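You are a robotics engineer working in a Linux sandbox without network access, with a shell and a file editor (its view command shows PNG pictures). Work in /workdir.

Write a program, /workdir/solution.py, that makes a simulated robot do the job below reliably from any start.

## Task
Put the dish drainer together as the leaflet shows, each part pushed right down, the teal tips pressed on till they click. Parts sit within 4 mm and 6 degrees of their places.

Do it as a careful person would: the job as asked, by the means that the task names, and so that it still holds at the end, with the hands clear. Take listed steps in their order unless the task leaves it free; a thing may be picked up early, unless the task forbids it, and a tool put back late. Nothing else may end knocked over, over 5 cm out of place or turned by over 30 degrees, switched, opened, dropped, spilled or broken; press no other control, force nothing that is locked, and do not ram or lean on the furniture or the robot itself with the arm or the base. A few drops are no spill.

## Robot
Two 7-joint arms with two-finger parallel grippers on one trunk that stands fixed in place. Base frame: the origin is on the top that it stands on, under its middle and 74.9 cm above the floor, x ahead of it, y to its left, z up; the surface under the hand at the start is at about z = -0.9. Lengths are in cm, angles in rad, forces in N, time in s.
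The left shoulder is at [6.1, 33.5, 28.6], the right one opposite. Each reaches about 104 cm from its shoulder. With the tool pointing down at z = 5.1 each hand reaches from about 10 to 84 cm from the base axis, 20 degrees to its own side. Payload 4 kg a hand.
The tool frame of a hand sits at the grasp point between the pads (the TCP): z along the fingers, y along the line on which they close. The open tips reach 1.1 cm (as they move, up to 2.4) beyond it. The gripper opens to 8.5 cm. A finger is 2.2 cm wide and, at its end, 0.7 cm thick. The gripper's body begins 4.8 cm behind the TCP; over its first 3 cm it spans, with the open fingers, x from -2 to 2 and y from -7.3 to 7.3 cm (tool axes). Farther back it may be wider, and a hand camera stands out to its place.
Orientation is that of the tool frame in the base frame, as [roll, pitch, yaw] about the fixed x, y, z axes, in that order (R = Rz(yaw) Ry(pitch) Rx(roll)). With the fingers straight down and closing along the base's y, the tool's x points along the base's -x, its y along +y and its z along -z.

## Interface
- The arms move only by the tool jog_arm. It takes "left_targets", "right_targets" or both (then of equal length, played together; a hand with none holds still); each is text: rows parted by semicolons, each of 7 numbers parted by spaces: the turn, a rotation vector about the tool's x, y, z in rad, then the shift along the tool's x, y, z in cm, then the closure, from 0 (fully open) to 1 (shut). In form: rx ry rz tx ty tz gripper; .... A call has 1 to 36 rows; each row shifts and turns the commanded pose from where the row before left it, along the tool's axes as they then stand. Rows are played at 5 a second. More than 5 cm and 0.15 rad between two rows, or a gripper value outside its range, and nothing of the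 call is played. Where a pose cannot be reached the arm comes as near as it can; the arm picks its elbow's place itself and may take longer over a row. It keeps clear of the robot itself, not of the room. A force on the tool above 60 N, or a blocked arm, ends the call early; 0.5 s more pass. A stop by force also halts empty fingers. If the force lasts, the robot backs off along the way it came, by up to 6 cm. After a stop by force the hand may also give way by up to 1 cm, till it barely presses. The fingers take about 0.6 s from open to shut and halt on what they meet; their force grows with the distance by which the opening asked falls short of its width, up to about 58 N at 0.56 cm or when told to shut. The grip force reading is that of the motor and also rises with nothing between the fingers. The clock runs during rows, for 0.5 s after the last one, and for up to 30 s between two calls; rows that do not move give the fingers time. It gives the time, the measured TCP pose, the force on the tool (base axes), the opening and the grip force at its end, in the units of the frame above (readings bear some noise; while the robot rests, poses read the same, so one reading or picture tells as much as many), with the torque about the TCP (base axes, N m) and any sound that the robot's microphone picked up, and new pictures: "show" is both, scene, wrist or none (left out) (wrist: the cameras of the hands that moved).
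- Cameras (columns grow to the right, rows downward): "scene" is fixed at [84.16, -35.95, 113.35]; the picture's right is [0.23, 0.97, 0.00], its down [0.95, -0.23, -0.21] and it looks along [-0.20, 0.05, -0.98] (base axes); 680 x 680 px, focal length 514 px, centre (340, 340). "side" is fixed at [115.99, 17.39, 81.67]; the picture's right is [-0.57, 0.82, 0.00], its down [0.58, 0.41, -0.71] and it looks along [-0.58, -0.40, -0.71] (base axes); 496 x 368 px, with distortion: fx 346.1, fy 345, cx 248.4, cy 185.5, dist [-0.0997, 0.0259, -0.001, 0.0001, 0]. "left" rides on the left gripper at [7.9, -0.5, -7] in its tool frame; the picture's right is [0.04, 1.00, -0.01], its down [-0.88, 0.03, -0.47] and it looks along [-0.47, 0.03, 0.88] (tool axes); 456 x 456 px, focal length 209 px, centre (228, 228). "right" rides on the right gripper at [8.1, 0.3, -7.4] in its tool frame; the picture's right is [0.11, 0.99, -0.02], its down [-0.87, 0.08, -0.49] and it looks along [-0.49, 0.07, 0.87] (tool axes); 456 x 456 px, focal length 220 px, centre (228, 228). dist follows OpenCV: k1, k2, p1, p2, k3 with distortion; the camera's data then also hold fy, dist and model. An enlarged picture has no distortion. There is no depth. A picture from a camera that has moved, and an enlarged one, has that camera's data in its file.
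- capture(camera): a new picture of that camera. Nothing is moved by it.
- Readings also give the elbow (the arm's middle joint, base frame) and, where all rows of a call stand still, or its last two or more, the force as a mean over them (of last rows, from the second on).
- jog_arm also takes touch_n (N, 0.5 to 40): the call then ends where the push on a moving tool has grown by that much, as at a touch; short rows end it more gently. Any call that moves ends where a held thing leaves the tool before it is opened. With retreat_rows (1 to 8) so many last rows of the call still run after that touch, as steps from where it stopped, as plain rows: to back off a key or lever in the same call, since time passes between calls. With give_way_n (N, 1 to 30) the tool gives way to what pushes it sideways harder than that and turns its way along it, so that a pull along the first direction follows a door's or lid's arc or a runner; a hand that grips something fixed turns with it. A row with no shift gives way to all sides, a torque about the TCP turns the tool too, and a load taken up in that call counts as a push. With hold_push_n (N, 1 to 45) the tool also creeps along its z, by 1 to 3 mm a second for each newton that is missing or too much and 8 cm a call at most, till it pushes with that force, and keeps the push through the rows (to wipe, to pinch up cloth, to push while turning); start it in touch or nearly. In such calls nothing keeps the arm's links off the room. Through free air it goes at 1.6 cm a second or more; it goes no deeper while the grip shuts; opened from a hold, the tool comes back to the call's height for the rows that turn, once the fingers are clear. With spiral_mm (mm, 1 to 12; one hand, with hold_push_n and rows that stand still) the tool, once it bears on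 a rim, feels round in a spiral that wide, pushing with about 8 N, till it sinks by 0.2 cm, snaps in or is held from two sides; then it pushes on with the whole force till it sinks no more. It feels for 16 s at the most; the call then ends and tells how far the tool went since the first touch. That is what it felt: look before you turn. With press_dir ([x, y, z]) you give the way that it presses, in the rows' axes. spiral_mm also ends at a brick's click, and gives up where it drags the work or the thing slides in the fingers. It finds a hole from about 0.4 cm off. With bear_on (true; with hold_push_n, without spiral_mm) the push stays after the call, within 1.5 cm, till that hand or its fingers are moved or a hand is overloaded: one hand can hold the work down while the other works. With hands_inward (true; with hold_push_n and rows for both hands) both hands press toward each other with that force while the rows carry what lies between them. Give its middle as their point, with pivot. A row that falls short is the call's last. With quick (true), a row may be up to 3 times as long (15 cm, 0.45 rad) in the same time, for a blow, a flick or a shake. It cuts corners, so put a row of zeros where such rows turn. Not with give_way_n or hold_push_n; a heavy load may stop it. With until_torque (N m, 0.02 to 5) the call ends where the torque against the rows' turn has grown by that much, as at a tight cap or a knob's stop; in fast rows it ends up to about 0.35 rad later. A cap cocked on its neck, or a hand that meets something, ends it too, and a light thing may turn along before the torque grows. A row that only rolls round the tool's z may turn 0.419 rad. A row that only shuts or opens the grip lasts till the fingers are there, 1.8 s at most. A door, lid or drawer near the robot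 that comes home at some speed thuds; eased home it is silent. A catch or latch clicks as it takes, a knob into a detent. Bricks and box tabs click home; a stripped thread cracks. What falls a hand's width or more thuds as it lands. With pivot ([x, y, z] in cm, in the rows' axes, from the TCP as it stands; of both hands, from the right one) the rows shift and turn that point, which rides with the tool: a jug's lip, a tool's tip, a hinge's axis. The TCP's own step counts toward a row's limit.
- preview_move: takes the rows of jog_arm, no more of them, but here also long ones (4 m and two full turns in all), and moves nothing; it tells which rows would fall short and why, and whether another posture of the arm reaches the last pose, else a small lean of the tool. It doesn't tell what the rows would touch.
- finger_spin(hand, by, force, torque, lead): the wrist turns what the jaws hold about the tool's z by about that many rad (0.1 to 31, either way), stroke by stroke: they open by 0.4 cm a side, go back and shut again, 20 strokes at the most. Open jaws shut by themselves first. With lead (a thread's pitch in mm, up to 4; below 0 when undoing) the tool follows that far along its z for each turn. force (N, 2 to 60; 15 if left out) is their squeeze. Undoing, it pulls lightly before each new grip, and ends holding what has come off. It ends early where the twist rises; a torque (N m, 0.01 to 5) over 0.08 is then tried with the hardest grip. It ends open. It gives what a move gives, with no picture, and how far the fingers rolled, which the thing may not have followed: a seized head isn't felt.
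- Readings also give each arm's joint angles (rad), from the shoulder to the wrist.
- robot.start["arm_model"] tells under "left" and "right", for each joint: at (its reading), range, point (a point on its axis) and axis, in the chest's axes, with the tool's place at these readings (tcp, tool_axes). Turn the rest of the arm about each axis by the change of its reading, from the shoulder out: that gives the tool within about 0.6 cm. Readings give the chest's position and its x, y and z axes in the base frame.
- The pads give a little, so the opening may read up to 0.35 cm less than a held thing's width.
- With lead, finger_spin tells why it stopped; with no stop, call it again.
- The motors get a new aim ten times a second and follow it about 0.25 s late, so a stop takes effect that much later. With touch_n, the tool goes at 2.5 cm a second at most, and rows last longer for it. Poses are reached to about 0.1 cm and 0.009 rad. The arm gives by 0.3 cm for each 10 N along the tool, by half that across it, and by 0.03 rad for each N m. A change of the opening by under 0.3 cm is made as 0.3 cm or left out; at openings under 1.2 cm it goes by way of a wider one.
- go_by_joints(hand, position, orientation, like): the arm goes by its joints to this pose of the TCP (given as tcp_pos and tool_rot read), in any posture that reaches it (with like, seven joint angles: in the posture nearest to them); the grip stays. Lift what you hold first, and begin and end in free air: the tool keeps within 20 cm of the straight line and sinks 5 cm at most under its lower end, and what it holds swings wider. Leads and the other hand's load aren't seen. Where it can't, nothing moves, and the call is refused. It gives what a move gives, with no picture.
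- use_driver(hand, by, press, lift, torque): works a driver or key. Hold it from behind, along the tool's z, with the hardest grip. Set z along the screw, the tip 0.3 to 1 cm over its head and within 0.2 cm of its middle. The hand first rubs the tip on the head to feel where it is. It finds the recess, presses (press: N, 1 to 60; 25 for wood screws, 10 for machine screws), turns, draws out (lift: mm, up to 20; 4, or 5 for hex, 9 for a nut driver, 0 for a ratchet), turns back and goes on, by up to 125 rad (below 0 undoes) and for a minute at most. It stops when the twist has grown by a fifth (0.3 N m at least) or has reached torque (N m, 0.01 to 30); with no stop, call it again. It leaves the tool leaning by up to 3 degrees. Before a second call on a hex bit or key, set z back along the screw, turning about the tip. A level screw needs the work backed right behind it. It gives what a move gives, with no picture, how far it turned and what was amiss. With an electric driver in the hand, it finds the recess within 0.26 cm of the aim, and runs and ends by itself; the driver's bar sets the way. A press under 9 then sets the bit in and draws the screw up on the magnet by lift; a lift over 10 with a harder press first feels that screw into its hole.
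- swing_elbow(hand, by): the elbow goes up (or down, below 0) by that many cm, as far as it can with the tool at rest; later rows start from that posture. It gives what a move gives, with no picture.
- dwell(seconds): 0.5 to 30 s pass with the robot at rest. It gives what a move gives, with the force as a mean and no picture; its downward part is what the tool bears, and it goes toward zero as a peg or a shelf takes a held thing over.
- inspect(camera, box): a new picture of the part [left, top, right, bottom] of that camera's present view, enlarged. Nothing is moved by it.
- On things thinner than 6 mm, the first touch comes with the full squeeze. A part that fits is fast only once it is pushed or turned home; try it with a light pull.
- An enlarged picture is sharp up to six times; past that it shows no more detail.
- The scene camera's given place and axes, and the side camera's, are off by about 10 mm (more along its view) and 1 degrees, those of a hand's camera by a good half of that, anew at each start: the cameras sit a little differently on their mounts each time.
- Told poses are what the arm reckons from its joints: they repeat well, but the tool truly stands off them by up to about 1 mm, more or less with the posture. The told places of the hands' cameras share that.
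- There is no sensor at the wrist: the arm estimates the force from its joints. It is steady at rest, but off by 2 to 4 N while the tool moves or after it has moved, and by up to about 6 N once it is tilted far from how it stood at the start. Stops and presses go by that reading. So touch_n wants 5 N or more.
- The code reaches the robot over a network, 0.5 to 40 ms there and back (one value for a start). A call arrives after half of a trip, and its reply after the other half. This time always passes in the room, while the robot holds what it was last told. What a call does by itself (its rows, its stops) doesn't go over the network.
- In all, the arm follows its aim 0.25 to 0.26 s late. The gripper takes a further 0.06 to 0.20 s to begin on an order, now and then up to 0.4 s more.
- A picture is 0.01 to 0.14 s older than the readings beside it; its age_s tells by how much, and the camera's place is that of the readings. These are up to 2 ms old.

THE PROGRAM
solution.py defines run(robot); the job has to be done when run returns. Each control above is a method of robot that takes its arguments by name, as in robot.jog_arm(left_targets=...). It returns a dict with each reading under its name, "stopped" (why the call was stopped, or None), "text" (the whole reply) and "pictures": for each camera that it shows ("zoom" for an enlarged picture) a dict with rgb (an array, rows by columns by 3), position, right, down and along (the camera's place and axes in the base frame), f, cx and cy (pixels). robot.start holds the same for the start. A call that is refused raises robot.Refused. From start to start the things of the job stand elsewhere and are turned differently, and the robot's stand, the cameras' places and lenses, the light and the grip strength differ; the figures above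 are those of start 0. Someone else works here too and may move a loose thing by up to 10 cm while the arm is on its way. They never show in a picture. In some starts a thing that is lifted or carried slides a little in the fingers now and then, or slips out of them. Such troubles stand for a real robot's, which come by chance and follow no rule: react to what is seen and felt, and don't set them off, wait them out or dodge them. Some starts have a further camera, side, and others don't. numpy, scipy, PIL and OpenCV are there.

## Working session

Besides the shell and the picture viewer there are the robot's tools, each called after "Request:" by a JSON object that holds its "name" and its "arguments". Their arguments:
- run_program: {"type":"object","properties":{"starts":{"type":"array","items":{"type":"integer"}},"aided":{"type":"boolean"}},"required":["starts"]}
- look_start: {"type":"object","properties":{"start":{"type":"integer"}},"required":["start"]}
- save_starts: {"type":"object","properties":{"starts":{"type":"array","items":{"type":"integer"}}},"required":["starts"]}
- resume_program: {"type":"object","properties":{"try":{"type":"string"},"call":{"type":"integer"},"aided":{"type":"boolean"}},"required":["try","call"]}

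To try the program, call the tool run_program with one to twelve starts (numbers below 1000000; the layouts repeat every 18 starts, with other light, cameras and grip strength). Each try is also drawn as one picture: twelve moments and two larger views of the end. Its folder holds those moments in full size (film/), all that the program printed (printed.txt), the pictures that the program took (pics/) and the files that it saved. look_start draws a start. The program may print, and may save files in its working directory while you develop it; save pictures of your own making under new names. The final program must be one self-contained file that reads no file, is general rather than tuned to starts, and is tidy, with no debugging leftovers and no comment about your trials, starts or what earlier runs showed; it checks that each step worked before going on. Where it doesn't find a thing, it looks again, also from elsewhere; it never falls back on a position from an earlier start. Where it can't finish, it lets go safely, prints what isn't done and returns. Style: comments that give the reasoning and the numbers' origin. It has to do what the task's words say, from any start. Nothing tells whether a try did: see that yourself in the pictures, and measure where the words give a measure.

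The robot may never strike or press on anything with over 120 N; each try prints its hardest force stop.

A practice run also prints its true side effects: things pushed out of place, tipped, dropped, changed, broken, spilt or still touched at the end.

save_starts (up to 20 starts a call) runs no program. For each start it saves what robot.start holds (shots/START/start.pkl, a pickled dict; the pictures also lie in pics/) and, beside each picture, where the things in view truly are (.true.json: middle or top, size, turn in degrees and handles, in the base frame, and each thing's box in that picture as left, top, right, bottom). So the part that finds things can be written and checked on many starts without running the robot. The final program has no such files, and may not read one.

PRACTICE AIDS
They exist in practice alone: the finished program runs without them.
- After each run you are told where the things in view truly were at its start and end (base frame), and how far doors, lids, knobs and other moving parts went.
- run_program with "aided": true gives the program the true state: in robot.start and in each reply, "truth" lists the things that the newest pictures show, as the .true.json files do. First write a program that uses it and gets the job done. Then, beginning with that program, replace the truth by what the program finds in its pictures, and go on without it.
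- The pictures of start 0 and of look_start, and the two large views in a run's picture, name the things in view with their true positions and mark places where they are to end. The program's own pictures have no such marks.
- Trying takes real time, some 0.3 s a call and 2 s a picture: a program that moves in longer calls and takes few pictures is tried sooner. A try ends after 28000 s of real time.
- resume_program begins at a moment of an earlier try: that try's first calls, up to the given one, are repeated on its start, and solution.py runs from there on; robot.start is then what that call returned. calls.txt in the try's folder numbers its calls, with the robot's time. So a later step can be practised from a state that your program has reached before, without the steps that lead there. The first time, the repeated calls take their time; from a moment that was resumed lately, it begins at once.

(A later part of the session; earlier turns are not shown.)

```bash
cd /workdir; sed -n '1,410p' runs/033_start48/dev.txt | awk '/=== PLAN 12/{f=1} f' | cut -c1-175 | head -190
```

```text
 714.9 #563 === PLAN 12 tip right cost 2.1 at [58.313 21.379 -0.12 ] lean 0.31 0.31 open 3.3 [0.    0.    2.144]
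 725.4 #565   lookout 1 [29.225 -1.84  32.   ]
 736.6 #568 pre-grasp 1.0 74 [ 0.165 -0.112 -0.   ] [-0.  0.  0.]
 741.3 #572 pre-grasp 1.0 77 [-0.008  0.001 -0.   ] [-0.  0.  0.]
 745.7 #575 gripped 1.69 of 1.66 [0.0, -2.5, -0.3] [ 0.043 -0.112 -0.101]
 753.3 #582   sight 2 1.69 peg 0.96/134 base 0.90/355 tip 1.00/33 [-0.12 -0.05  0.07] [-0.002 -0.007 -0.   ]
 755.5 #585   sight 2 1.69 peg 0.94/121 base 0.91/362 tip 1.00/34 [-0.02  0.02  0.08] [-0.002  0.006 -0.   ]
 758.2 #587   touch 0.89 [0.012 0.036 0.886] [-0.1, -2.8, -0.1]
 759.7 #588   push 2 [0.002 0.006 0.736] [0.7, -2.7, 3.5] 1.69 [-0.001 -0.003  0.   ]
 761.2 #589   push 5 [-0.008 -0.024  0.706] [0.5, -2.2, 5.5] 1.69 [-0.001 -0.003  0.   ]
 762.7 #590   push 8 [ 0.012 -0.044  0.686] [1.4, -2.7, 7.6] 1.69 [-0.     0.003  0.001]
 764.2 #591   push 10 [ 0.052 -0.054  0.636] [1.6, -2.8, 9.1] 1.69 [-0.001  0.001 -0.001]
 765.7 #592   push 12 [ 0.012 -0.064  0.596] [1.6, -2.8, 12.6] 1.69 [-0.002 -0.001 -0.   ]
 767.2 #593   push 15 [-0.008 -0.094  0.586] [1.5, -2.8, 14.5] 1.69 [-0.001 -0.003  0.   ]
 768.8 #594   push 18 [ 0.002 -0.094  0.566] [0.8, -2.8, 16.5] 1.69 [-0.003 -0.004  0.   ]
 770.3 #595   push 20 [ 0.002 -0.124  0.556] [0.9, -2.3, 20.5] 1.69 [ 0.004 -0.001  0.001]
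 771.8 #596   push 22 [ 0.012 -0.084  0.526] [-0.3, -2.4, 22.2] 1.69 [-0.003  0.002  0.001]
 773.3 #597   push 25 [ 0.022 -0.134  0.426] [-1.8, -1.4, 26.0] 1.69 [-0.004  0.001 -0.   ]
 774.8 #598   push 28 [ 0.002 -0.154  0.406] [-1.7, -0.6, 27.0] 1.69 [-0.003 -0.     0.001]
 776.3 #599   push 30 [ 0.032 -0.164  0.326] [-2.2, -1.4, 29.8] 1.69 [-0.005  0.003 -0.   ]
 777.8 #600   push 31 [-0.218 -0.194 -0.744] [-0.1, -2.6, 17.1] 1.64 [-0.004  0.012  0.001]
 780.1 #602   ease 0.0 [ 0.132  0.026 -0.384] [0.2, -2.3, 0.5]
 781.6 #603    > jog_arm {}  {'heard': 'thud'}
 784.9 #610   CHECK 0.06 0 [-0.062 -0.04   1.366] tilt 0.220 tip base [ 51.048 -11.794  -0.742]
 784.9 #610 TROUBLE the tip does not stand in its place
 809.8 #637 SEARCH [56.121, -24.243] 258 20
 809.8 #637   gone? tip 0.17 188 [ 56.121 -24.243  10.4  ]
 809.8 #637    guesses tip [0.97 0.7  0.68 0.63 0.58 0.57]
 809.8 #637    fallen tip 0.97 255 [ 53.181 -20.337   1.603] up [0. 0. 1.] overlap 0.00 gap -0.01
 809.8 #637   confirm tip 0.97 255 [ 53.181 -20.337   0.721] up [0. 0. 1.]
 809.8 #637    fallen tip 0.56 52 [52.734 -3.651  9.507] up [-0.     0.974  0.226] overlap 0.00 gap 7.80
 809.8 #637    fallen tip 0.49 74 [ 42.527 -11.371   1.158] up [-0.     0.907 -0.421] overlap 0.17 gap -0.47
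 809.8 #637    fallen tip 0.46 52 [51.558 -8.441 12.92 ] up [-0.     0.278  0.961] overlap 0.00 gap 11.16
 809.8 #637    fallen tip 0.31 129 [ 48.024 -12.384  10.235] up [0.    0.973 0.231] overlap 0.00 gap 8.53
 809.8 #637    fallen tip 0.3 134 [ 49.132 -13.863  11.227] up [-0.     0.992  0.127] overlap 0.00 gap 9.58
 809.8 #637   missing {}
 809.8 #637 === PLAN 12 tip right cost 2.1 at [62.46  17.189 -0.124] lean 0.31 0.30 open 3.3 [0.    0.    2.144]
 843.0 #638   lookout 1 [42.028 15.567 32.   ]
 851.1 #641 pre-grasp 1.0 75 [ 0.121 -0.108 -0.   ] [-0.  0. -0.]
 856.2 #644 pre-grasp 1.0 76 [ 0.009  0.006 -0.001] [-0.  0.  0.]
 860.6 #647 gripped 1.64 of 1.66 [0.5, -1.8, 0.6] [-0.025 -0.03   0.114]
 868.0 #654   sight 2 1.64 peg 0.93/137 base 0.93/391 tip 1.00/30 [-0.16 -0.06  0.17] [-0.003  0.003 -0.   ]
 870.2 #657   sight 2 1.64 peg 0.92/130 base 0.92/413 tip 1.00/28 [0.02 0.01 0.  ] [-0.001 -0.001 -0.   ]
 872.7 #659   touch 0.86 [-0.004 -0.015  0.865] [-0.2, -1.4, 0.3]
 874.2 #660   push 2 [0.046 0.025 0.775] [-0.1, -2.4, 1.9] 1.64 [-0.006  0.001 -0.001]
 875.8 #661   push 5 [0.056 0.025 0.725] [-0.3, -2.2, 5.9] 1.64 [-0.006 -0.002 -0.   ]
 877.3 #662   push 8 [0.076 0.025 0.715] [-0.7, -2.1, 8.0] 1.64 [-0.006 -0.002 -0.   ]
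 878.8 #663   push 10 [0.086 0.015 0.675] [0.7, -1.8, 11.0] 1.64 [-0.006 -0.002  0.002]
 880.3 #664   push 12 [ 0.066 -0.035  0.595] [0.9, -1.6, 11.8] 1.61 [-0.003 -0.002  0.003]
 881.8 #665   push 15 [ 0.056 -0.035  0.575] [0.3, -1.7, 14.9] 1.61 [-0.006 -0.003  0.002]
 883.3 #666   push 18 [ 0.116 -0.035  0.425] [0.8, -1.9, 16.6] 1.61 [-0.006 -0.005  0.003]
 884.8 #667   push 20 [ 0.076 -0.075  0.045] [0.2, -2.0, 18.0] 1.64 [-0.003  0.005 -0.002]
 887.0 #669   ease 0.0 [0.176 0.045 0.345] [1.2, -2.2, 2.9]
 889.9 #671    > jog_arm {}  {'heard': 'thud'}
 892.1 #677   CHECK 0.10 0 [ 0.205 -0.292  0.918] tilt 0.171 tip base [ 51.029 -11.77   -0.727]
 892.1 #677 TROUBLE the tip does not stand in its place
 913.1 #703 SEARCH [56.123, -24.238] 290 20
 913.1 #703   gone? tip 0.23 184 [ 56.123 -24.238   9.939]
 913.1 #703    guesses tip [0.7  0.68 0.64 0.59 0.46 0.43 0.4  0.4  0.31]
 913.1 #703    fallen tip 0.84 167 [ 57.685 -23.511   1.512] up [-0.  1. -0.] overlap 0.00 gap -0.01
 913.1 #703   FOUND tip 0.84 167 [ 58.35  -22.933   1.512] up [-0.  1. -0.]
 913.1 #703    fallen tip 0.71 52 [48.661 -3.769  2.78 ] up [-0.     0.944  0.329] overlap 0.83 gap 1.07
 913.1 #703    fallen tip 0.59 63 [46.466 -3.603  2.885] up [0.    0.988 0.152] overlap 0.67 gap 1.27
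 913.1 #703    fallen tip 0.53 72 [ 42.615 -11.456   1.322] up [-0.     0.934 -0.357] overlap 0.00 gap -0.26
 913.1 #703    fallen tip 0.5 54 [52.099 -8.497 13.281] up [0.    0.236 0.972] overlap 0.00 gap 11.58
 913.1 #703    fallen tip 0.48 65 [52.297 -3.699 10.741] up [ 0.     0.679 -0.735] overlap 0.00 gap 9.15
 913.1 #703    fallen tip 0.32 56 [ 43.645 -14.218   1.793] up [ 0.     0.277 -0.961] overlap 0.33 gap 0.17
 913.1 #703    fallen tip 0.29 115 [ 48.799 -12.207  10.645] up [0.    0.999 0.044] overlap 0.00 gap 9.09
 913.1 #703    fallen tip 0.31 132 [ 49.101 -13.79   11.125] up [0.   0.98 0.2 ] overlap 0.00 gap 9.48
 913.1 #703   missing {}
 913.1 #703 === PLAN 12 tip right cost 2.7 at [54.229 22.52  -0.125] lean 0.31 0.29 open 3.3 [0.    0.    2.144]
 952.1 #706 pre-grasp 1.0 73 [ 0.128 -0.13  -0.   ] [ 0.  0. -0.]
 956.8 #709 pre-grasp 1.0 77 [ 0.001 -0.001 -0.   ] [-0.  0.  0.]
 961.2 #712 gripped 1.64 of 1.66 [-1.3, -2.8, 2.1] [ 0.029 -0.042  0.11 ]
 969.0 #715   lookout 0 [50.808  5.779 32.   ]
 972.5 #720   sight 2 1.64 peg 0.94/132 base 0.93/387 tip 1.00/30 [-0.16 -0.    0.13] [-0.001  0.003 -0.   ]
 974.7 #723   sight 2 1.64 peg 0.96/115 base 0.94/397 tip 1.00/27 [-0.02 -0.05  0.02] [-0.003 -0.001  0.001]
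 977.5 #725   touch 0.81 [0.04  0.077 0.807] [-1.7, -1.3, 2.5]
 979.0 #726   push 2 [0.01  0.027 0.787] [-0.9, -2.3, 2.2] 1.64 [0.002 0.006 0.   ]
 980.5 #727   push 5 [0.01  0.027 0.687] [-0.2, -2.5, 4.2] 1.64 [0.003 0.004 0.001]
 982.0 #728   push 8 [-0.01  -0.003  0.627] [-1.4, -2.0, 7.1] 1.64 [0.002 0.003 0.001]
 983.5 #729   push 10 [-0.    -0.013  0.587] [-1.2, -1.6, 9.0] 1.64 [ 0.003 -0.     0.002]
 985.0 #730   push 12 [ 0.03  -0.013  0.567] [-1.1, -2.7, 12.2] 1.64 [ 0.002 -0.002  0.   ]
 986.5 #731   push 15 [-0.    -0.033  0.467] [-1.5, -3.6, 13.8] 1.64 [ 0.001 -0.     0.002]
 988.0 #732   push 17 [ 0.04  -0.023  0.357] [-0.9, -3.1, 16.6] 1.64 [ 0.001 -0.004  0.003]
 989.5 #733   push 20 [ 0.07  -0.003 -0.053] [0.3, -2.8, 17.0] 1.64 [-0.003  0.004  0.003]
 991.8 #735   ease 0.0 [ 0.05   0.037 -0.013] [-0.9, -2.3, -1.0]
 996.4 #743   CHECK 0.89 0 [-0.057  0.078  0.352] tilt 0.056 tip base [ 51.032 -11.776  -0.795]
 996.4 #743 === TAMP 12 tip right
 999.2 #748   CHECK 0.98 0 [0.032 0.002 0.522] tilt 0.054 tip base [ 51.024 -11.757  -0.685]
1002.7 #750   touch 0.86 [ 0.023 -0.01   0.862] [0.6, -2.1, 1.1]
1004.2 #751   push 2 [0.023 0.01  0.732] [0.5, -1.8, 0.9] 0.0 [-0.001  0.003 -0.004]
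1005.7 #752   push 4 [-0.007 -0.02   0.562] [0.4, -0.9, 4.4] 0.0 [-0.001  0.002 -0.002]
1007.2 #753   push 7 [-0.047  0.01   0.542] [0.8, -1.6, 7.0] 0.0 [-0.001 -0.    -0.004]
1008.8 #754   push 9 [-0.007 -0.     0.532] [1.8, -1.4, 9.6] 0.0 [ 0.002  0.007 -0.002]
1010.3 #755   push 12 [-0.037  0.01   0.522] [1.7, -1.6, 11.1] 0.0 [ 0.002  0.005 -0.002]
1011.8 #756   push 14 [-0.027  0.01   0.522] [1.1, -1.7, 14.3] 0.0 [ 0.002  0.005 -0.002]
1013.3 #757   push 17 [-0.067 -0.     0.492] [1.8, -1.3, 16.3] 0.0 [ 0.003  0.002 -0.002]
1014.8 #758   push 19 [-0.017 -0.     0.452] [0.7, -1.0, 19.3] 0.0 [ 0.     0.007 -0.002]
1016.3 #759   push 22 [-0.007  0.03   0.412] [1.4, -0.9, 22.3] 0.0 [-0.001  0.005 -0.002]
1017.8 #760    > jog_arm {'hold_push_n': np.float64(24.4), 'press_dir': [0.022768209430653844, -0.056713696428032964, 0.9981308357509004]}  {'heard': 'snap'}
1017.8 #760   push 24 [-0.017  0.02  -0.028] [1.2, -1.2, 21.1] 0.0 [-0.001  0.005 -0.002]
1020.0 #762   ease 0.0 [ 0.083 -0.     0.152] [1.0, -3.3, 0.9]
1022.5 #768   CHECK 0.97 0 [ 0.023  0.015 -0.119] tilt 0.004 tip base [ 51.013 -11.73   -0.741]
1022.5 #768 === PLAN 13 tip left cost 2.3 at [70.076 16.901 -0.119] lean 0.31 0.31 open 3.3 [0.    0.    2.144]
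1032.5 #770   lookout 1 [ 42.828 -43.291  32.   ]
1039.5 #773 pre-grasp 1.0 72 [ 0.144 -0.047 -0.   ] [ 0.  0. -0.]
1044.2 #776 pre-grasp 0.97 74 [-0.002 -0.006 -0.   ] [ 0.  0. -0.]
1048.6 #779 gripped 1.69 of 1.66 [2.4, -1.4, 1.7] [ 0.049 -0.008  0.049]
1056.0 #786   sight 2 1.69 peg 0.97/151 base 0.88/471 tip 1.00/33 [-0.09 -0.04  0.17] [0.005 0.007 0.001]
1058.2 #789   sight 2 1.69 peg 0.93/133 base 0.90/487 tip 1.00/28 [ 0.03  0.03 -0.03] [ 0.001  0.007 -0.   ]
1061.1 #791   touch 0.88 [-0.017  0.005  0.877] [1.9, -1.0, -0.7]
1062.7 #792   push 2 [ 0.063 -0.045  0.757] [2.8, -0.7, 2.6] 1.69 [-0.003  0.     0.002]
1064.2 #793   push 5 [ 0.043 -0.015  0.727] [2.6, -0.5, 5.2] 1.69 [-0.001 -0.001  0.001]
1065.7 #794   push 8 [ 0.023 -0.005  0.717] [2.7, -0.9, 7.3] 1.69 [-0.004 -0.003  0.001]
1067.2 #795   push 10 [0.043 0.015 0.667] [2.3, 0.0, 9.1] 1.69 [ 0.003 -0.002  0.002]
1068.7 #796   push 12 [0.083 0.065 0.587] [2.8, -0.4, 12.3] 1.69 [-0.001 -0.005  0.001]
1070.2 #797   push 15 [0.093 0.085 0.567] [2.8, -0.6, 15.2] 1.69 [-0.004 -0.008  0.001]
1071.7 #798   push 18 [0.053 0.105 0.377] [1.2, 0.2, 15.9] 1.69 [-0.001 -0.001  0.001]
1073.2 #799   push 19 [ 0.033  0.145 -0.083] [1.8, -0.5, 17.5] 1.69 [-0.001 -0.001  0.001]
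1077.0 #802   ease 0.0 [0.013 0.075 0.257] [2.9, -1.3, -0.2]
1081.6 #810   CHECK 0.96 0 [-0.112 -0.091  0.811] tilt 0.056 tip base [ 51.063 -11.782  -0.634]
1081.6 #810 === TAMP 13 tip right
1095.9 #814   lookout 1 [39.381  0.678 32.   ]
1103.9 #820   CHECK 0.98 0 [-0.044 -0.181  0.804] tilt 0.057 tip base [ 51.053 -11.796  -0.651]
1107.4 #822   touch 0.86 [-0.039 -0.036  0.862] [0.9, -1.3, 0.8]
1108.9 #823   push 2 [-0.029 -0.006  0.742] [0.6, -1.2, 2.9] 0.0 [-0.    -0.002 -0.002]
1110.4 #824   push 5 [-0.059 -0.036  0.692] [0.4, -1.7, 5.0] 0.0 [ 0.001 -0.004 -0.002]
1111.9 #825   push 8 [-0.059 -0.046  0.682] [0.9, -2.5, 7.0] 0.0 [ 0.001  0.004 -0.003]
1113.4 #826   push 10 [-0.029 -0.066  0.672] [-0.3, -2.1, 10.3] 0.0 [ 0.002  0.003 -0.003]
1115.0 #827   push 12 [-0.059 -0.046  0.642] [0.8, -2.3, 12.1] 0.0 [ 0.001  0.    -0.002]
1116.5 #828   push 15 [-0.049 -0.026  0.612] [-0.1, -2.5, 14.8] 0.0 [ 0.003 -0.001 -0.002]
1118.0 #829   push 18 [-0.039 -0.036  0.502] [-0.5, -1.5, 17.5] 0.0 [ 0.001  0.005 -0.002]
1119.5 #830   push 20 [ 0.001 -0.046  0.462] [-0.9, -1.8, 20.4] 0.0 [ 0.     0.002 -0.002]
1121.0 #831   push 22 [-0.009  0.004  0.362] [-0.1, -1.8, 21.2] 0.0 [-0.001  0.001 -0.002]
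1122.5 #832   push 25 [ 0.031 -0.006  0.322] [-0.4, -1.8, 24.4] 0.0 [ 0.001 -0.002 -0.003]
1124.0 #833   push 27 [ 0.031 -0.076  0.302] [-0.5, -1.0, 27.1] 0.0 [ 0.001 -0.004 -0.003]
1125.5 #834   push 30 [ 0.061 -0.076  0.252] [0.2, -0.4, 28.6] 0.0 [-0.     0.006 -0.003]
1127.0 #835    > jog_arm {'hold_push_n': np.float64(32.1), 'press_dir': [0.006280785787145109, -0.02388179952323314, 0.9996950591962672]}  {'heard': 'snap'}
1127.0 #835   push 32 [ 0.121 -0.026 -0.148] [1.5, -1.3, 31.9] 0.0 [ 0.001  0.    -0.004]
1129.2 #837   ease 0.0 [ 0.081 -0.066 -0.078] [1.0, -2.0, -0.1]
1131.9 #843   CHECK 0.98 0 [ 0.052 -0.225 -0.092] tilt 0.014 tip base [ 51.022 -11.761  -0.686]
1131.9 #843   RELAY 0
1150.5 #847   SPOT right [ 27.022 -59.761  -0.686] 0.11
1150.5 #847   RELAY 0
1150.5 #847   RELAY 1
1176.2 #850   SPOT left [41.022 30.239 -0.686] 0.1
1176.2 #850   RELAY 1
1176.2 #850   REMOVAL tip
1176.2 #850   REMOVAL tip
1176.2 #850 TROUBLE no tip was found that can be taken
1224.8 #876 SEARCH [52.701, -19.589] 352 20
1224.8 #876   missing {}
1224.8 #876   RELAY 0
1234.5 #878   SPOT right [ 27.044 -59.752  -0.652] 0.11
1234.5 #878   RELAY 0
1234.5 #878   RELAY 1
1258.8 #881   SPOT left [41.044 30.248 -0.652] 0.1
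1258.8 #881   RELAY 1
1258.8 #881   REMOVAL tip
1258.8 #881   REMOVAL tip
1258.8 #881 TROUBLE no tip was found that can be taken
1306.6 #907 SEARCH [52.713, -19.586] 374 20
1306.6 #907   missing {}
1306.6 #907   RELAY 0
1316.5 #909   SPOT right [ 27.044 -59.764  -0.64 ] 0.11
1316.5 #909   RELAY 0
1316.5 #909   RELAY 1
1342.2 #913   SPOT left [41.044 28.236 -0.64 ] 0.1
1342.2 #913   RELAY 1
1342.2 #913   REMOVAL tip
1342.2 #913   REMOVAL tip
1342.2 #913 TROUBLE no tip was found that can be taken
1390.1 #939 SEARCH [52.709, -19.597] 396 20
1390.1 #939   missing {}
1390.1 #939   RELAY 0
```

```bash
cd /workdir/dev; ls ../runs | tr '\n' ' ' | cut -c1-2500; echo; python3 strokes.py '033*' | cut -c1-200
```

```text
002_start0 004_start1 005_start1 006_start1 007_start0 007_start26 008_start1 008_start10 009_start1 009_start10 010_start1 010_start10 011_start1 011_start3 012_start1 012_start3 012_start4 012_start5 013_start3 013_start5 014_start2 014_start7 015_start7 015_start9 016_start18 016_start24 016_start29 016_start30 016_start31 016_start32 016_start34 016_start44 017_start47 017_start49 018_start19 018_start20 018_start21 018_start22 018_start23 018_start25 018_start27 018_start28 018_start33 018_start35 020_start35 021_start19 023_start36 023_start37 023_start38 023_start39 023_start40 023_start41 023_start42 023_start43 023_start45 023_start46 025_start40 026_start46 027_start40 028_start42 029_start43 030_start40 031_start43 032_start43 033_start48 033_start50 033_start51 033_start52 033_start53 033_start54 033_start55 033_start56 033_start57 033_start58 

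48 12 r.31 1:88 2:73 5:70 8:68 10:63 12:59 15:58 18:56 20:55 22:52 25:42 28:40 30:32 31:-74 e0:-38 <136 7 22 C0.06>
48 12 r.30 1:86 2:77 5:72 8:71 10:67 12:59 15:57 18:42 20:4 e0:34 <91 35 17 C0.10>
48 12 r.29 1:80 2:78 5:68 8:62 10:58 12:56 15:46 17:35 20:-5 e0:-1 <35 9 5>
48 12 Tr 1:86 2:73 4:56 7:54 9:53 12:52 14:52 17:49 19:45 22:41 *24:-2 e0:15 <-11 2 0>
48 13 l.31 1:87 2:75 5:72 8:71 10:66 12:58 15:56 18:37 19:-8 e0:25 <81 14 5>
48 13 Tr 1:86 2:74 5:69 8:68 10:67 12:64 15:61 18:50 20:46 22:36 25:32 27:30 30:25 *32:-14 e0:-7 <-9 23 1>
50 12 l.00 1:87 2:83 5:74 8:70 10:67 12:58 14:53 17:42 19:36 22:31 *24:-6 e0:13 <-7 7 1>
50 13 l.00 1:87 2:77 5:65 8:61 10:60 12:58 15:47 18:42 20:35 *22:-5 e0:10 <-8 5 0>
50 14 l.00 1:86 2:81 5:77 8:72 10:67 12:63 15:51 18:47 20:40 22:37 *25:0 e0:27 <-5 6 2>
50 15 l.00 1:82 2:77 5:73 8:70 10:63 12:58 15:54 17:44 20:42 22:37 25:33 *27:-6 e0:15 <-4 14 0>
51 12 r.00 1:86 2:77 5:69 8:64 10:62 12:60 15:53 18:43 20:40 *22:-1 e0:2 <-4 3 2>
51 13 l.00 1:87 2:70 5:67 8:56 10:54 12:47 15:42 18:38 20:32 *22:-6 e0:-8 <-3 7 1>
51 14 l.00 1:91 2:75 5:61 8:51 10:42 *12:10 e0:12 <2 6 0>
51 15 l.94 1:90 2:68 5:68 8:65 10:51 12:40 15:31 17:24 *20:-12 e0:-6 <-9 9 0>
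52 12 l.00 1:85 2:90 5:79 8:74 10:67 12:65 15:62 18:59 20:54 22:50 25:40 28:40 30:39 31:38 e0:39 <33 6 1>
52 12 Tl 1:86 2:86 4:43 6:39 8:38 11:38 13:37 16:37 18:36 21:35 23:35 26:35 28:33 *31:-7 e0:19 <-9 9 3>
52 13 l.31 1:78 2:80 5:72 8:71 10:70 12:68 15:67 18:69 20:51 22:41 25:40 27:32 30:31 31:31 e0:37 <33 20 3>
52 13 Tl 1:90 2:78 5:34 4:35 7:34 9:34 12:31 14:30 17:29 19:28 22:27 24:26 27:24 28:22 31:21 *33:-16 e0:1 <-10 0 0>
52 14 l.00 1:85 2:82 5:77 8:73 10:66 12:64 15:61 16:60 18:59 21:54 23:50 26:48 28:35 31:18 *30:-8 e0:15 <-8 1 0>
52 15 l.00 1:86 2:84 4:78 7:73 9:70 12:69 14:62 16:61 19:51 21:50 24:44 26:41 29:39 *31:2 e0:14 <-7 2 0>
54 12 r.00 1:88 2:79 5:71 8:67 10:58 12:50 15:38 *17:-4 e0:8 <-6 3 0>
54 13 r.16 1:79 2:78 5:78 8:73 10:55 12:51 15:47 18:45 20:36 *22:-2 e0:-2 <-6 11 3>
54 14 r.16 1:91 2:82 5:78 8:68 10:64 12:58 15:54 *18:14 e0:24 <-8 4 1>
54 15 r.94 1:86 2:80 5:79 8:64 10:61 12:56 15:46 18:41 *20:10 e0:33 <9 8 0>
55 12 r.16 1:85 2:83 5:73 8:71 10:70 12:68 15:53 17:52 19:43 21:41 24:23 *26:0 e0:4 <-5 4 2>
55 13 l.16 1:86 2:82 5:66 8:61 10:54 12:50 15:46 18:41 20:37 *22:-1 e0:7 <-1 25 2>
55 14 l.00 1:83 2:82 5:74 7:66 10:64 12:61 15:56 17:53 20:44 22:43 25:24 *25:-2 e0:4 <-11 1 0>
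55 15 l.00 1:86 2:79 5:75 8:70 10:68 12:63 15:58 18:54 20:50 22:38 24:38 *27:8 e0:19 <-13 2 1>
56 12 l.00 1:87 2:86 5:76 8:68 10:63 12:59 15:56 18:45 20:43 22:38 25:35 *28:-12 e0:-7 <-6 5 1>
56 13 l.00 1:84 2:88 5:79 8:72 10:68 12:68 15:65 18:54 20:45 22:40 25:36 27:34 *30:-5 e0:24 <-7 3 0>
56 14 l.00 1:86 2:87 5:77 8:72 10:67 12:64 15:62 18:59 20:47 22:44 *25:-3 e0:22 <-8 4 0>
56 15 l.31 1:85 2:85 5:78 8:74 10:73 12:71 15:69 17:66 20:57 22:44 25:40 27:39 30:38 31:37 e0:66 <48 5 0>
56 15 Tl 1:79 2:80 5:46 7:44 10:43 12:42 15:41 17:41 20:40 22:37 25:33 27:28 30:26 32:23 *35:-16 e0:26 <-13 1 0>
57 12 l.31 1:81 2:76 5:73 8:70 10:68 12:65 15:53 16:45 18:41 21:40 24:36 26:32 *28:-12 e0:-6 <-1 1 0>
57 13 l.16 1:83 2:79 5:71 7:68 10:65 12:64 15:61 17:58 20:46 22:45 25:39 27:35 *30:-12 e0:-10 <-11 6 1>
57 14 l.00 1:84 2:81 5:74 8:71 10:63 12:61 15:58 18:53 20:48 22:46 25:41 26:35 *29:-5 e0:-2 <-12 6 1>
57 15 l.00 1:86 2:76 5:69 8:64 9:60 11:51 14:48 16:43 18:38 21:35 *24:-3 e0:1 <-11 7 0>
58 12 r.16 1:80 2:78 5:63 8:56 10:45 12:32 *14:0 e0:9 <-12 5 0>
58 13 r.31 1:82 2:71 5:68 8:49 10:44 12:31 *15:3 e0:7 <2 10 0>
58 14 l.16 1:88 2:84 5:68 8:63 10:58 12:48 15:40 *18:1 e0:10 <-12 3 1>
58 15 l.00 1:85 2:72 5:65 8:59 10:48 12:43 15:38 *17:1 e0:22 <-1 25 3>
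```

```bash
cd /workdir; cat src/b_models.py
```

```text
# --------------------------------------------------------------------------
# The kit and the hand. The measures were taken from enlarged pictures and are
# given for a base 30 cm long; the whole kit shares one scale, found at run time.
# Each thing's origin is in the middle of its foot, with z up.
# --------------------------------------------------------------------------

FLOOR = 1.4                                         # the base's inner floor, which all parts stand on
HOOP_XS = [-12.8 + 2.8 * i for i in range(6)]       # its six pairs of hoop sockets
HOOP_Y, HOOP_SPAN, WIRE = 3.0, 4.0, 0.4             # their middle line, half span and the wire's radius
PEG_XS, PEG_Y = [-12.0 + 5.5 * i for i in range(4)], -6.6
SEAT_X, SEAT_Y = 10.0, 3.0                          # the frame that takes the holder
HOLDER_FLOOR, PEG_SHOULDER, TRAY_FLOOR = 0.4, 8.5, 0.5
HEIGHT = {"low hoop": 6.9, "tall hoop": 10.4, "holder": 8.5, "divider": 10.55, "peg": 9.35, "tip": 1.8}

KIT = {"holder": 1, "tall hoop": 3, "low hoop": 3, "divider": 1, "peg": 4, "tip": 4}    # most telling first
TRAYS = ("hoop tray", "peg tray")
FLAT_KINDS = ("base", *TRAYS)
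TEAL_KINDS = ("holder", "low hoop", "tip")
ROUND_KINDS = ("peg", "tip")


def _socket(x, y, foot, top, bore, outer, look):
    """A sleeve; its dark bore begins under a chamfer 1.2 mm deep."""
    return [rod((x, y, foot), (x, y, top), outer, look), rod((x, y, foot), (x, y, top - 0.12), bore, HOLE)]


def _walls(x, y, half_x, half_y, thick, foot, top, look):
    return [wall for s in (-1, 1) for wall in (
        box((x - half_x, y + s * half_y, foot), (x + half_x, y + s * (half_y - thick), top), look),
        box((x + s * half_x, y - half_y + thick, foot), (x + s * (half_x - thick), y + half_y - thick, top), look))]


def _base():
    """A slab with a rim, the holder's frame, and the sockets for hoops and pegs."""
    solids = [box((-15, -10, 0), (15, 10, FLOOR), LIGHT)]
    solids += _walls(0, 0, 14.97, 9.97, 0.4, FLOOR, 1.87, LIGHT)
    solids += _walls(SEAT_X, SEAT_Y, 3.15, 4.85, 0.28, FLOOR, 2.56, LIGHT)
    for x, side in itertools.product(HOOP_XS, (-1, 1)):
        solids += _socket(x, HOOP_Y + side * HOOP_SPAN, FLOOR, 3.0, 0.42, 0.8, LIGHT)
    for x in PEG_XS:
        solids += _socket(x, PEG_Y, FLOOR, 3.2, 0.62, 1.0, LIGHT)
    return solids


def _tray():
    return [box((-10.4, -11.2, 0), (10.4, 11.2, TRAY_FLOOR), WOOD), *_walls(0, 0, 10.6, 11.37, 0.47, 0, 1.42, WOOD)]


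def _hoop_tray():
    return _tray() + [solid for x in (-6.22, 0, 6.22) for y in (-9.32, -1.32, 1.32, 9.32)
                      for solid in _socket(x, y, TRAY_FLOOR, 2.2, 0.4, 0.8, WOOD)]


def _peg_tray():
    stand = _walls(5.53, -7.0, 3.05, 0.67, 0.42, TRAY_FLOOR, 2.35, WOOD)
    return _tray() + stand + [solid for y in (-7.5, -2.5, 2.5, 7.5)
                              for solid in _socket(-7.03, y, TRAY_FLOOR, 2.15, 0.62, 1.02, WOOD)]


def _hoop(height, look):
    """A wire arch in the x-z plane, its bends made of four straight pieces each."""
    bend, angle = 1.6, np.linspace(0, np.pi / 2, 5)
    corner = np.c_[HOOP_SPAN - bend + bend * np.cos(angle), 0 * angle, height - WIRE - bend + bend * np.sin(angle)]
    line = np.r_[[[HOOP_SPAN, 0, 0]], corner, corner[::-1] * [-1, 1, 1], [[-HOOP_SPAN, 0, 0]]]
    return [rod(start, end, WIRE, look) for start, end in zip(line, line[1:])]


def _holder():
    """An open box, with a pair of ribs in each long wall to guide the divider."""
    ribs = [box((s * 2.52, t * 0.26, HOLDER_FLOOR), (s * 2.12, t * 0.53, 7.83), TEAL)
            for s in (-1, 1) for t in (-1, 1)]
    return (_walls(0, 0, 2.8, 4.5, 0.28, 0, HEIGHT["holder"], TEAL) + ribs
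            + [box((-2.52, -4.22, 0), (2.52, 4.22, HOLDER_FLOOR), TEAL)])


SHAPES = {kind: Shape.of(solids) for kind, solids in {
    "base": _base(),
    "hoop tray": _hoop_tray(),
    "peg tray": _peg_tray(),
    "low hoop": _hoop(HEIGHT["low hoop"], TEAL),
    "tall hoop": _hoop(HEIGHT["tall hoop"], BLACK),
    "holder": _holder(),
    "divider": [box((-2.45, -0.2, 0), (2.45, 0.2, 8.2), BLACK),
                box((-1.37, -0.2, 8.2), (1.37, 0.2, HEIGHT["divider"]), BLACK)],
    "peg": [rod((0, 0, 0), (0, 0, PEG_SHOULDER), 0.6, BLACK),
            rod((0, 0, PEG_SHOULDER), (0, 0, HEIGHT["peg"]), 0.39, BLACK)],
    "tip": [rod((0, 0, 0), (0, 0, 1.4), 0.85, TEAL), rod((0, 0, 0.85), (0, 0, 0.05), 0.45, HOLE),
            rod((0, 0, 1.4), (0, 0, HEIGHT["tip"]), 0.5, TEAL)],
    # The wide open finger tips in the tool frame: black rubber on a grey plate.
    "pads": [box((-1.1, s * inner, -2.64), (1.1, s * outer, 1.11), look)
             for s in (-1, 1) for inner, outer, look in ((4.265, 4.465, BLACK), (4.465, 5.0, LIGHT))],
}.items()}


def finger_reach(opening):
    """How far the finger tips stand beyond the TCP: they swing on links 5.75 cm long."""
    return np.sqrt(5.75 ** 2 - (opening / 2 - 0.57) ** 2) - 3.3


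def hand_shape(opening, camera):
    """Gripper, cameras and wrist in the tool frame; camera is the hand camera's pose in it."""
    pad, tip = opening / 2, finger_reach(opening)
    swing = np.arcsin(3.7 / 5.75) - np.arcsin((pad - 0.57) / 5.75)
    knuckle = np.array([0, pad + 0.75, tip - 4.45])
    outer = knuckle + [0, 1.8, -0.65]
    crank = apply(pose((0, 3.06, -8.35), (swing, 0, 0)), [0, 3.15, -0.41])
    solids = []
    for s in (np.array([1, 1, 1]), np.array([1, -1, 1])):
        solids += [box(s * [-1.1, pad, tip - 3.75], s * [1.1, pad + 0.8, tip], ROUGH),
                   box(s * [-0.8, pad + 0.5, tip - 4.4], s * [0.8, pad + 1.45, tip - 0.6], ROUGH),
                   rod(s * [0, 1.32, -7.75], s * (knuckle + [0, 0, 0.5]), 0.65, ROUGH, 1.95),
                   rod(s * knuckle, s * (outer + [0, 0.5, -0.2]), 0.65, ROUGH, 1.5),
                   rod(s * outer, s * (crank + 0.12 * (crank - outer)), 0.65, ROUGH, 1.6)]
    housing = apply(camera, [[0, 0, -0.2], [0, 0, -3.2]])
    return Shape.of(solids + [
        box((-1.6, -2.8, -8.5), (1.6, 2.8, -4.8), ROUGH),           # palm
        rod((0, 0, -8.3), (0, 0, -31), 3.9, ROUGH),                 # body and wrist
        rod(*housing, 1.6, ROUGH, 1.6),
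        rod(housing[1], (3, 0, -11), 0.8, ROUGH),                   # the camera's bracket
        box((3, -4.8, -15.8), (8.2, 4.8, -12), ROUGH),              # sensor head above it
        box((-5.7, -2.5, -10.5), (-3, 2.5, -6.4), ROUGH)])          # box on the far side


class Thing:
    """A part of the kit, the base or a tray, where it is believed to be."""

    def __init__(self, kind, frame):
        self.kind, self.frame = kind, frame
        self.hand = None    # while a hand holds it, frame is relative to that hand's tool
        self.place = None   # the Place it sits in, once it is fitted


class Place:
    """Where a part belongs: on the base, or on the part in another place. It goes in by depth."""

    def __init__(self, kind, spot, yaw, depth, on=None):
        self.kind, self.spot, self.yaw, self.depth, self.on = kind, np.array(spot), yaw, depth, on
        self.part, self.tried, self.tamped = None, False, False

    def host(self, scene):
        return self.on.part if self.on else scene.base

    def frame(self, scene, like=None):
        """The part's pose when home; of the poses that look the same, the one nearest to like."""
        frame = self.host(scene).frame @ pose(self.spot * scene.scale, (0, 0, self.yaw))
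        if like is None:
            return frame
        off = yaw_of(inverse(frame) @ like)
        return frame @ turned(z=off if self.kind in ROUND_KINDS else np.pi * round(off / np.pi))

    def height(self, scene, frame):
        return (frame - self.frame(scene))[2, 3]

    def holds(self, scene, frame, askew=None):
        """Whether a part at this pose is in this place or on its mouth; a tip can jam at 15 degrees."""
        off, askew = inverse(self.frame(scene, frame)) @ frame, askew or (0.45 if self.kind == "tip" else 0.2)
        return (length(off[:2, 3]) < 0.5 and -0.5 < off[2, 3] < self.depth * scene.scale + 0.3
                and length(turn_of(off)) < askew)


def leaflet():
    """The places in the order of the leaflet's steps 2 to 7 (step 1 is the base itself).

    The hoops are fitted from the holder's end outward, which leaves one side of each free.
    """
    hoops = [Place("low hoop" if i >= 3 else "tall hoop", (HOOP_XS[i], HOOP_Y, FLOOR), np.pi / 2, 1.6)
             for i in (5, 4, 3, 2, 1, 0)]
    holder = Place("holder", (SEAT_X, SEAT_Y, FLOOR), 0, 1.16)
    divider = Place("divider", (0, 0, HOLDER_FLOOR), 0, 7.43, holder)
    pegs = [Place("peg", (x, PEG_Y, FLOOR), 0, 1.8) for x in PEG_XS]
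    tips = [Place("tip", (0, 0, PEG_SHOULDER), 0, 0.85, peg) for peg in pegs]
    return [*hoops, holder, divider, *pegs, *tips]
```

```bash
cd /workdir/dev; cat resume.py; ls *.py; cat build.sh; python3 strokes.py '023*' | grep -v ' T[lr] ' | cut -c1-110 | head -50
```

```text
# resume.py RUN:CALL ... [extra.py] -> builds solution.py that can go on from any of these moments
from off import *
import zlib,base64,subprocess
S=[]; extra=''
for a in sys.argv[1:]:
    if a.endswith('.py'): extra+=open(a).read(); continue
    name,c=a.split(':'); r=Run(name); c=int(c); st=load(r.start)
    st['pictures']={k:dict(p,rgb=np.zeros_like(p['rgb'])) for k,p in st['pictures'].items() if k in('left','right')}
    m=next(m for m in r.meta if m['call']>c)
    S.append(dict(key=r.calls[c-1][2].get('left_tcp_pos') or next(x[2]['left_tcp_pos'] for x in r.calls[c-1::-1] if 'left_tcp_pos' in x[2]),start=st,mounts=m['mounts'],scale=m['scale'],things=m['things'],
        last=next(x[2] for x in r.calls[c-1::-1] if 'left_tcp_pos' in x[2])))
open('/tmp/main.py','w').write('''
import zlib,base64,pickle
_S=pickle.loads(zlib.decompress(base64.b64decode(%r)))
class _Proxy:
    def __init__(s,r,start): s.r,s.start=r,start
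    def __getattr__(s,n): return getattr(s.r,n)
def run(robot):
    now=robot.dwell(seconds=0.5)
    s=min(_S,key=lambda s:length(np.array(s['key'])-now['left_tcp_pos']))
    job=Job(_Proxy(robot,s['start'])); rig,sc=job.rig,job.scene; rig.state.update(now)
    for arm in rig.arms.values(): arm.aim=arm.tool; arm.asked_opening=min(arm.opening,WIDE)
    sc.mounts.update(s['mounts']); sc.scale=s['scale']; sc.things=[Thing(k,f) for k,f,h,p in s['things']]
    for pl in sc.places:
        if pl.on and not pl.on.part: continue
        for t,m in zip(sc.things,s['things']):
            if m[3] and t.kind==pl.kind and length((t.frame-pl.frame(sc))[:3,3])<1: t.place,pl.part=pl,t
    job.survey.begin=lambda: None; next(p for p in sc.places if not p.part).tried=True
    try: job.assemble()
    except Trouble as trouble: print(f"Giving up, as {trouble}.")
    finally: job.finish()
'''%base64.b64encode(zlib.compress(pickle.dumps(S)))+extra)
subprocess.run(['bash','/workdir/dev/build.sh','/tmp/main.py'])
a.py
calls.py
common.py
crop.py
crop2.py
dims.py
dims2.py
drift.py
drift2.py
ed.py
found.py
hooks.py
lat.py
lat2.py
lint.py
mont.py
off.py
resume.py
see.py
see2.py
strokes.py
sum.py
t1.py
t10.py
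t11.py
t12.py
t13.py
t14.py
t15.py
t16.py
t17.py
t2.py
t3.py
t4.py
t5.py
t6.py
t7.py
t8.py
t9.py
t_ik.py
tips.py
tips2.py
touch.py
tr.py
x1.py
x2.py
x3.py
x4.py
xlib.py
#!/bin/bash
# build.sh [extra main]  -> solution.py with dev hooks ; build.sh final -> clean
cd /workdir
if [ "$1" = final ]; then cat src/[0a-z]_*.py | grep -v '^\s*D(' > solution.py
else cat src/[0a-z]_*.py $1 dev/hooks.py > solution.py; fi
python3 -c "import ast;ast.parse(open('solution.py').read())"
36 12 r.16 1:70 12:66 <61 1 2>
36 13 r.47 1:62 12:58 <58 2 2>
36 14 r.16 1:62 12:62 <55 1 2>
37 12 r.16 1:60 12:46 <28 3 3>
37 13 l.16 1:57 12:50 <47 17 3>
37 14 l.00 1:51 12:50 <32 2 2>
37 15 l.00 0:46 12:42 <32 2 1>
38 12 l.00 1:66 12:59 <50 2 1>
38 13 l.00 1:58 12:52 <38 2 0>
38 14 l.00 1:68 12:54 <47 3 2>
38 15 l.31 *0:7 <-1 2 1>
40 12 r.16 1:72 12:72 <85 15 2>
40 12 r.03 1:84 12:66 <78 9 10>
40 13 l.31 1:72 12:70 <87 12 3>
40 14 l.16 1:79 12:60 <74 7 7>
41 12 l.00 1:69 12:60 <54 1 0>
41 13 l.00 1:74 12:72 <63 0 1>
41 14 l.00 1:71 12:59 <52 1 0>
41 15 l.00 1:59 12:59 <51 3 1>
42 12 l.00 0:44 12:33 <82 16 10>
42 12 l.01 1:66 12:59 <14 27 2 C0.18>
42 12 l.03 1:69 12:58 <82 13 10>
42 13 l.00 1:68 12:54 <83 5 4>
42 14 r.94 1:74 12:63 <69 19 6>
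45 12 l.00 1:68 12:57 <82 14 3>
45 13 l.00 1:77 12:53 <40 2 1>
45 14 l.00 1:77 12:65 <77 5 3>
45 15 l.00 1:54 12:50 <43 3 0>
46 12 l.16 1:69 12:67 <58 11 1>
46 13 l.00 1:65 12:60 <48 4 2>
46 13 r.13 -0:-7 12:-13 <102 38 27 C0.17>
```

Request:
{"name": "save_starts", "arguments": {"starts": [48,53]}}

```text
shots/48: start.pkl, pics/000_scene.true.json, pics/000_right.true.json, pics/000_left.true.json, pics/000_side.true.json
shots/53: start.pkl, pics/000_scene.true.json, pics/000_right.true.json, pics/000_left.true.json, pics/000_side.true.json
```

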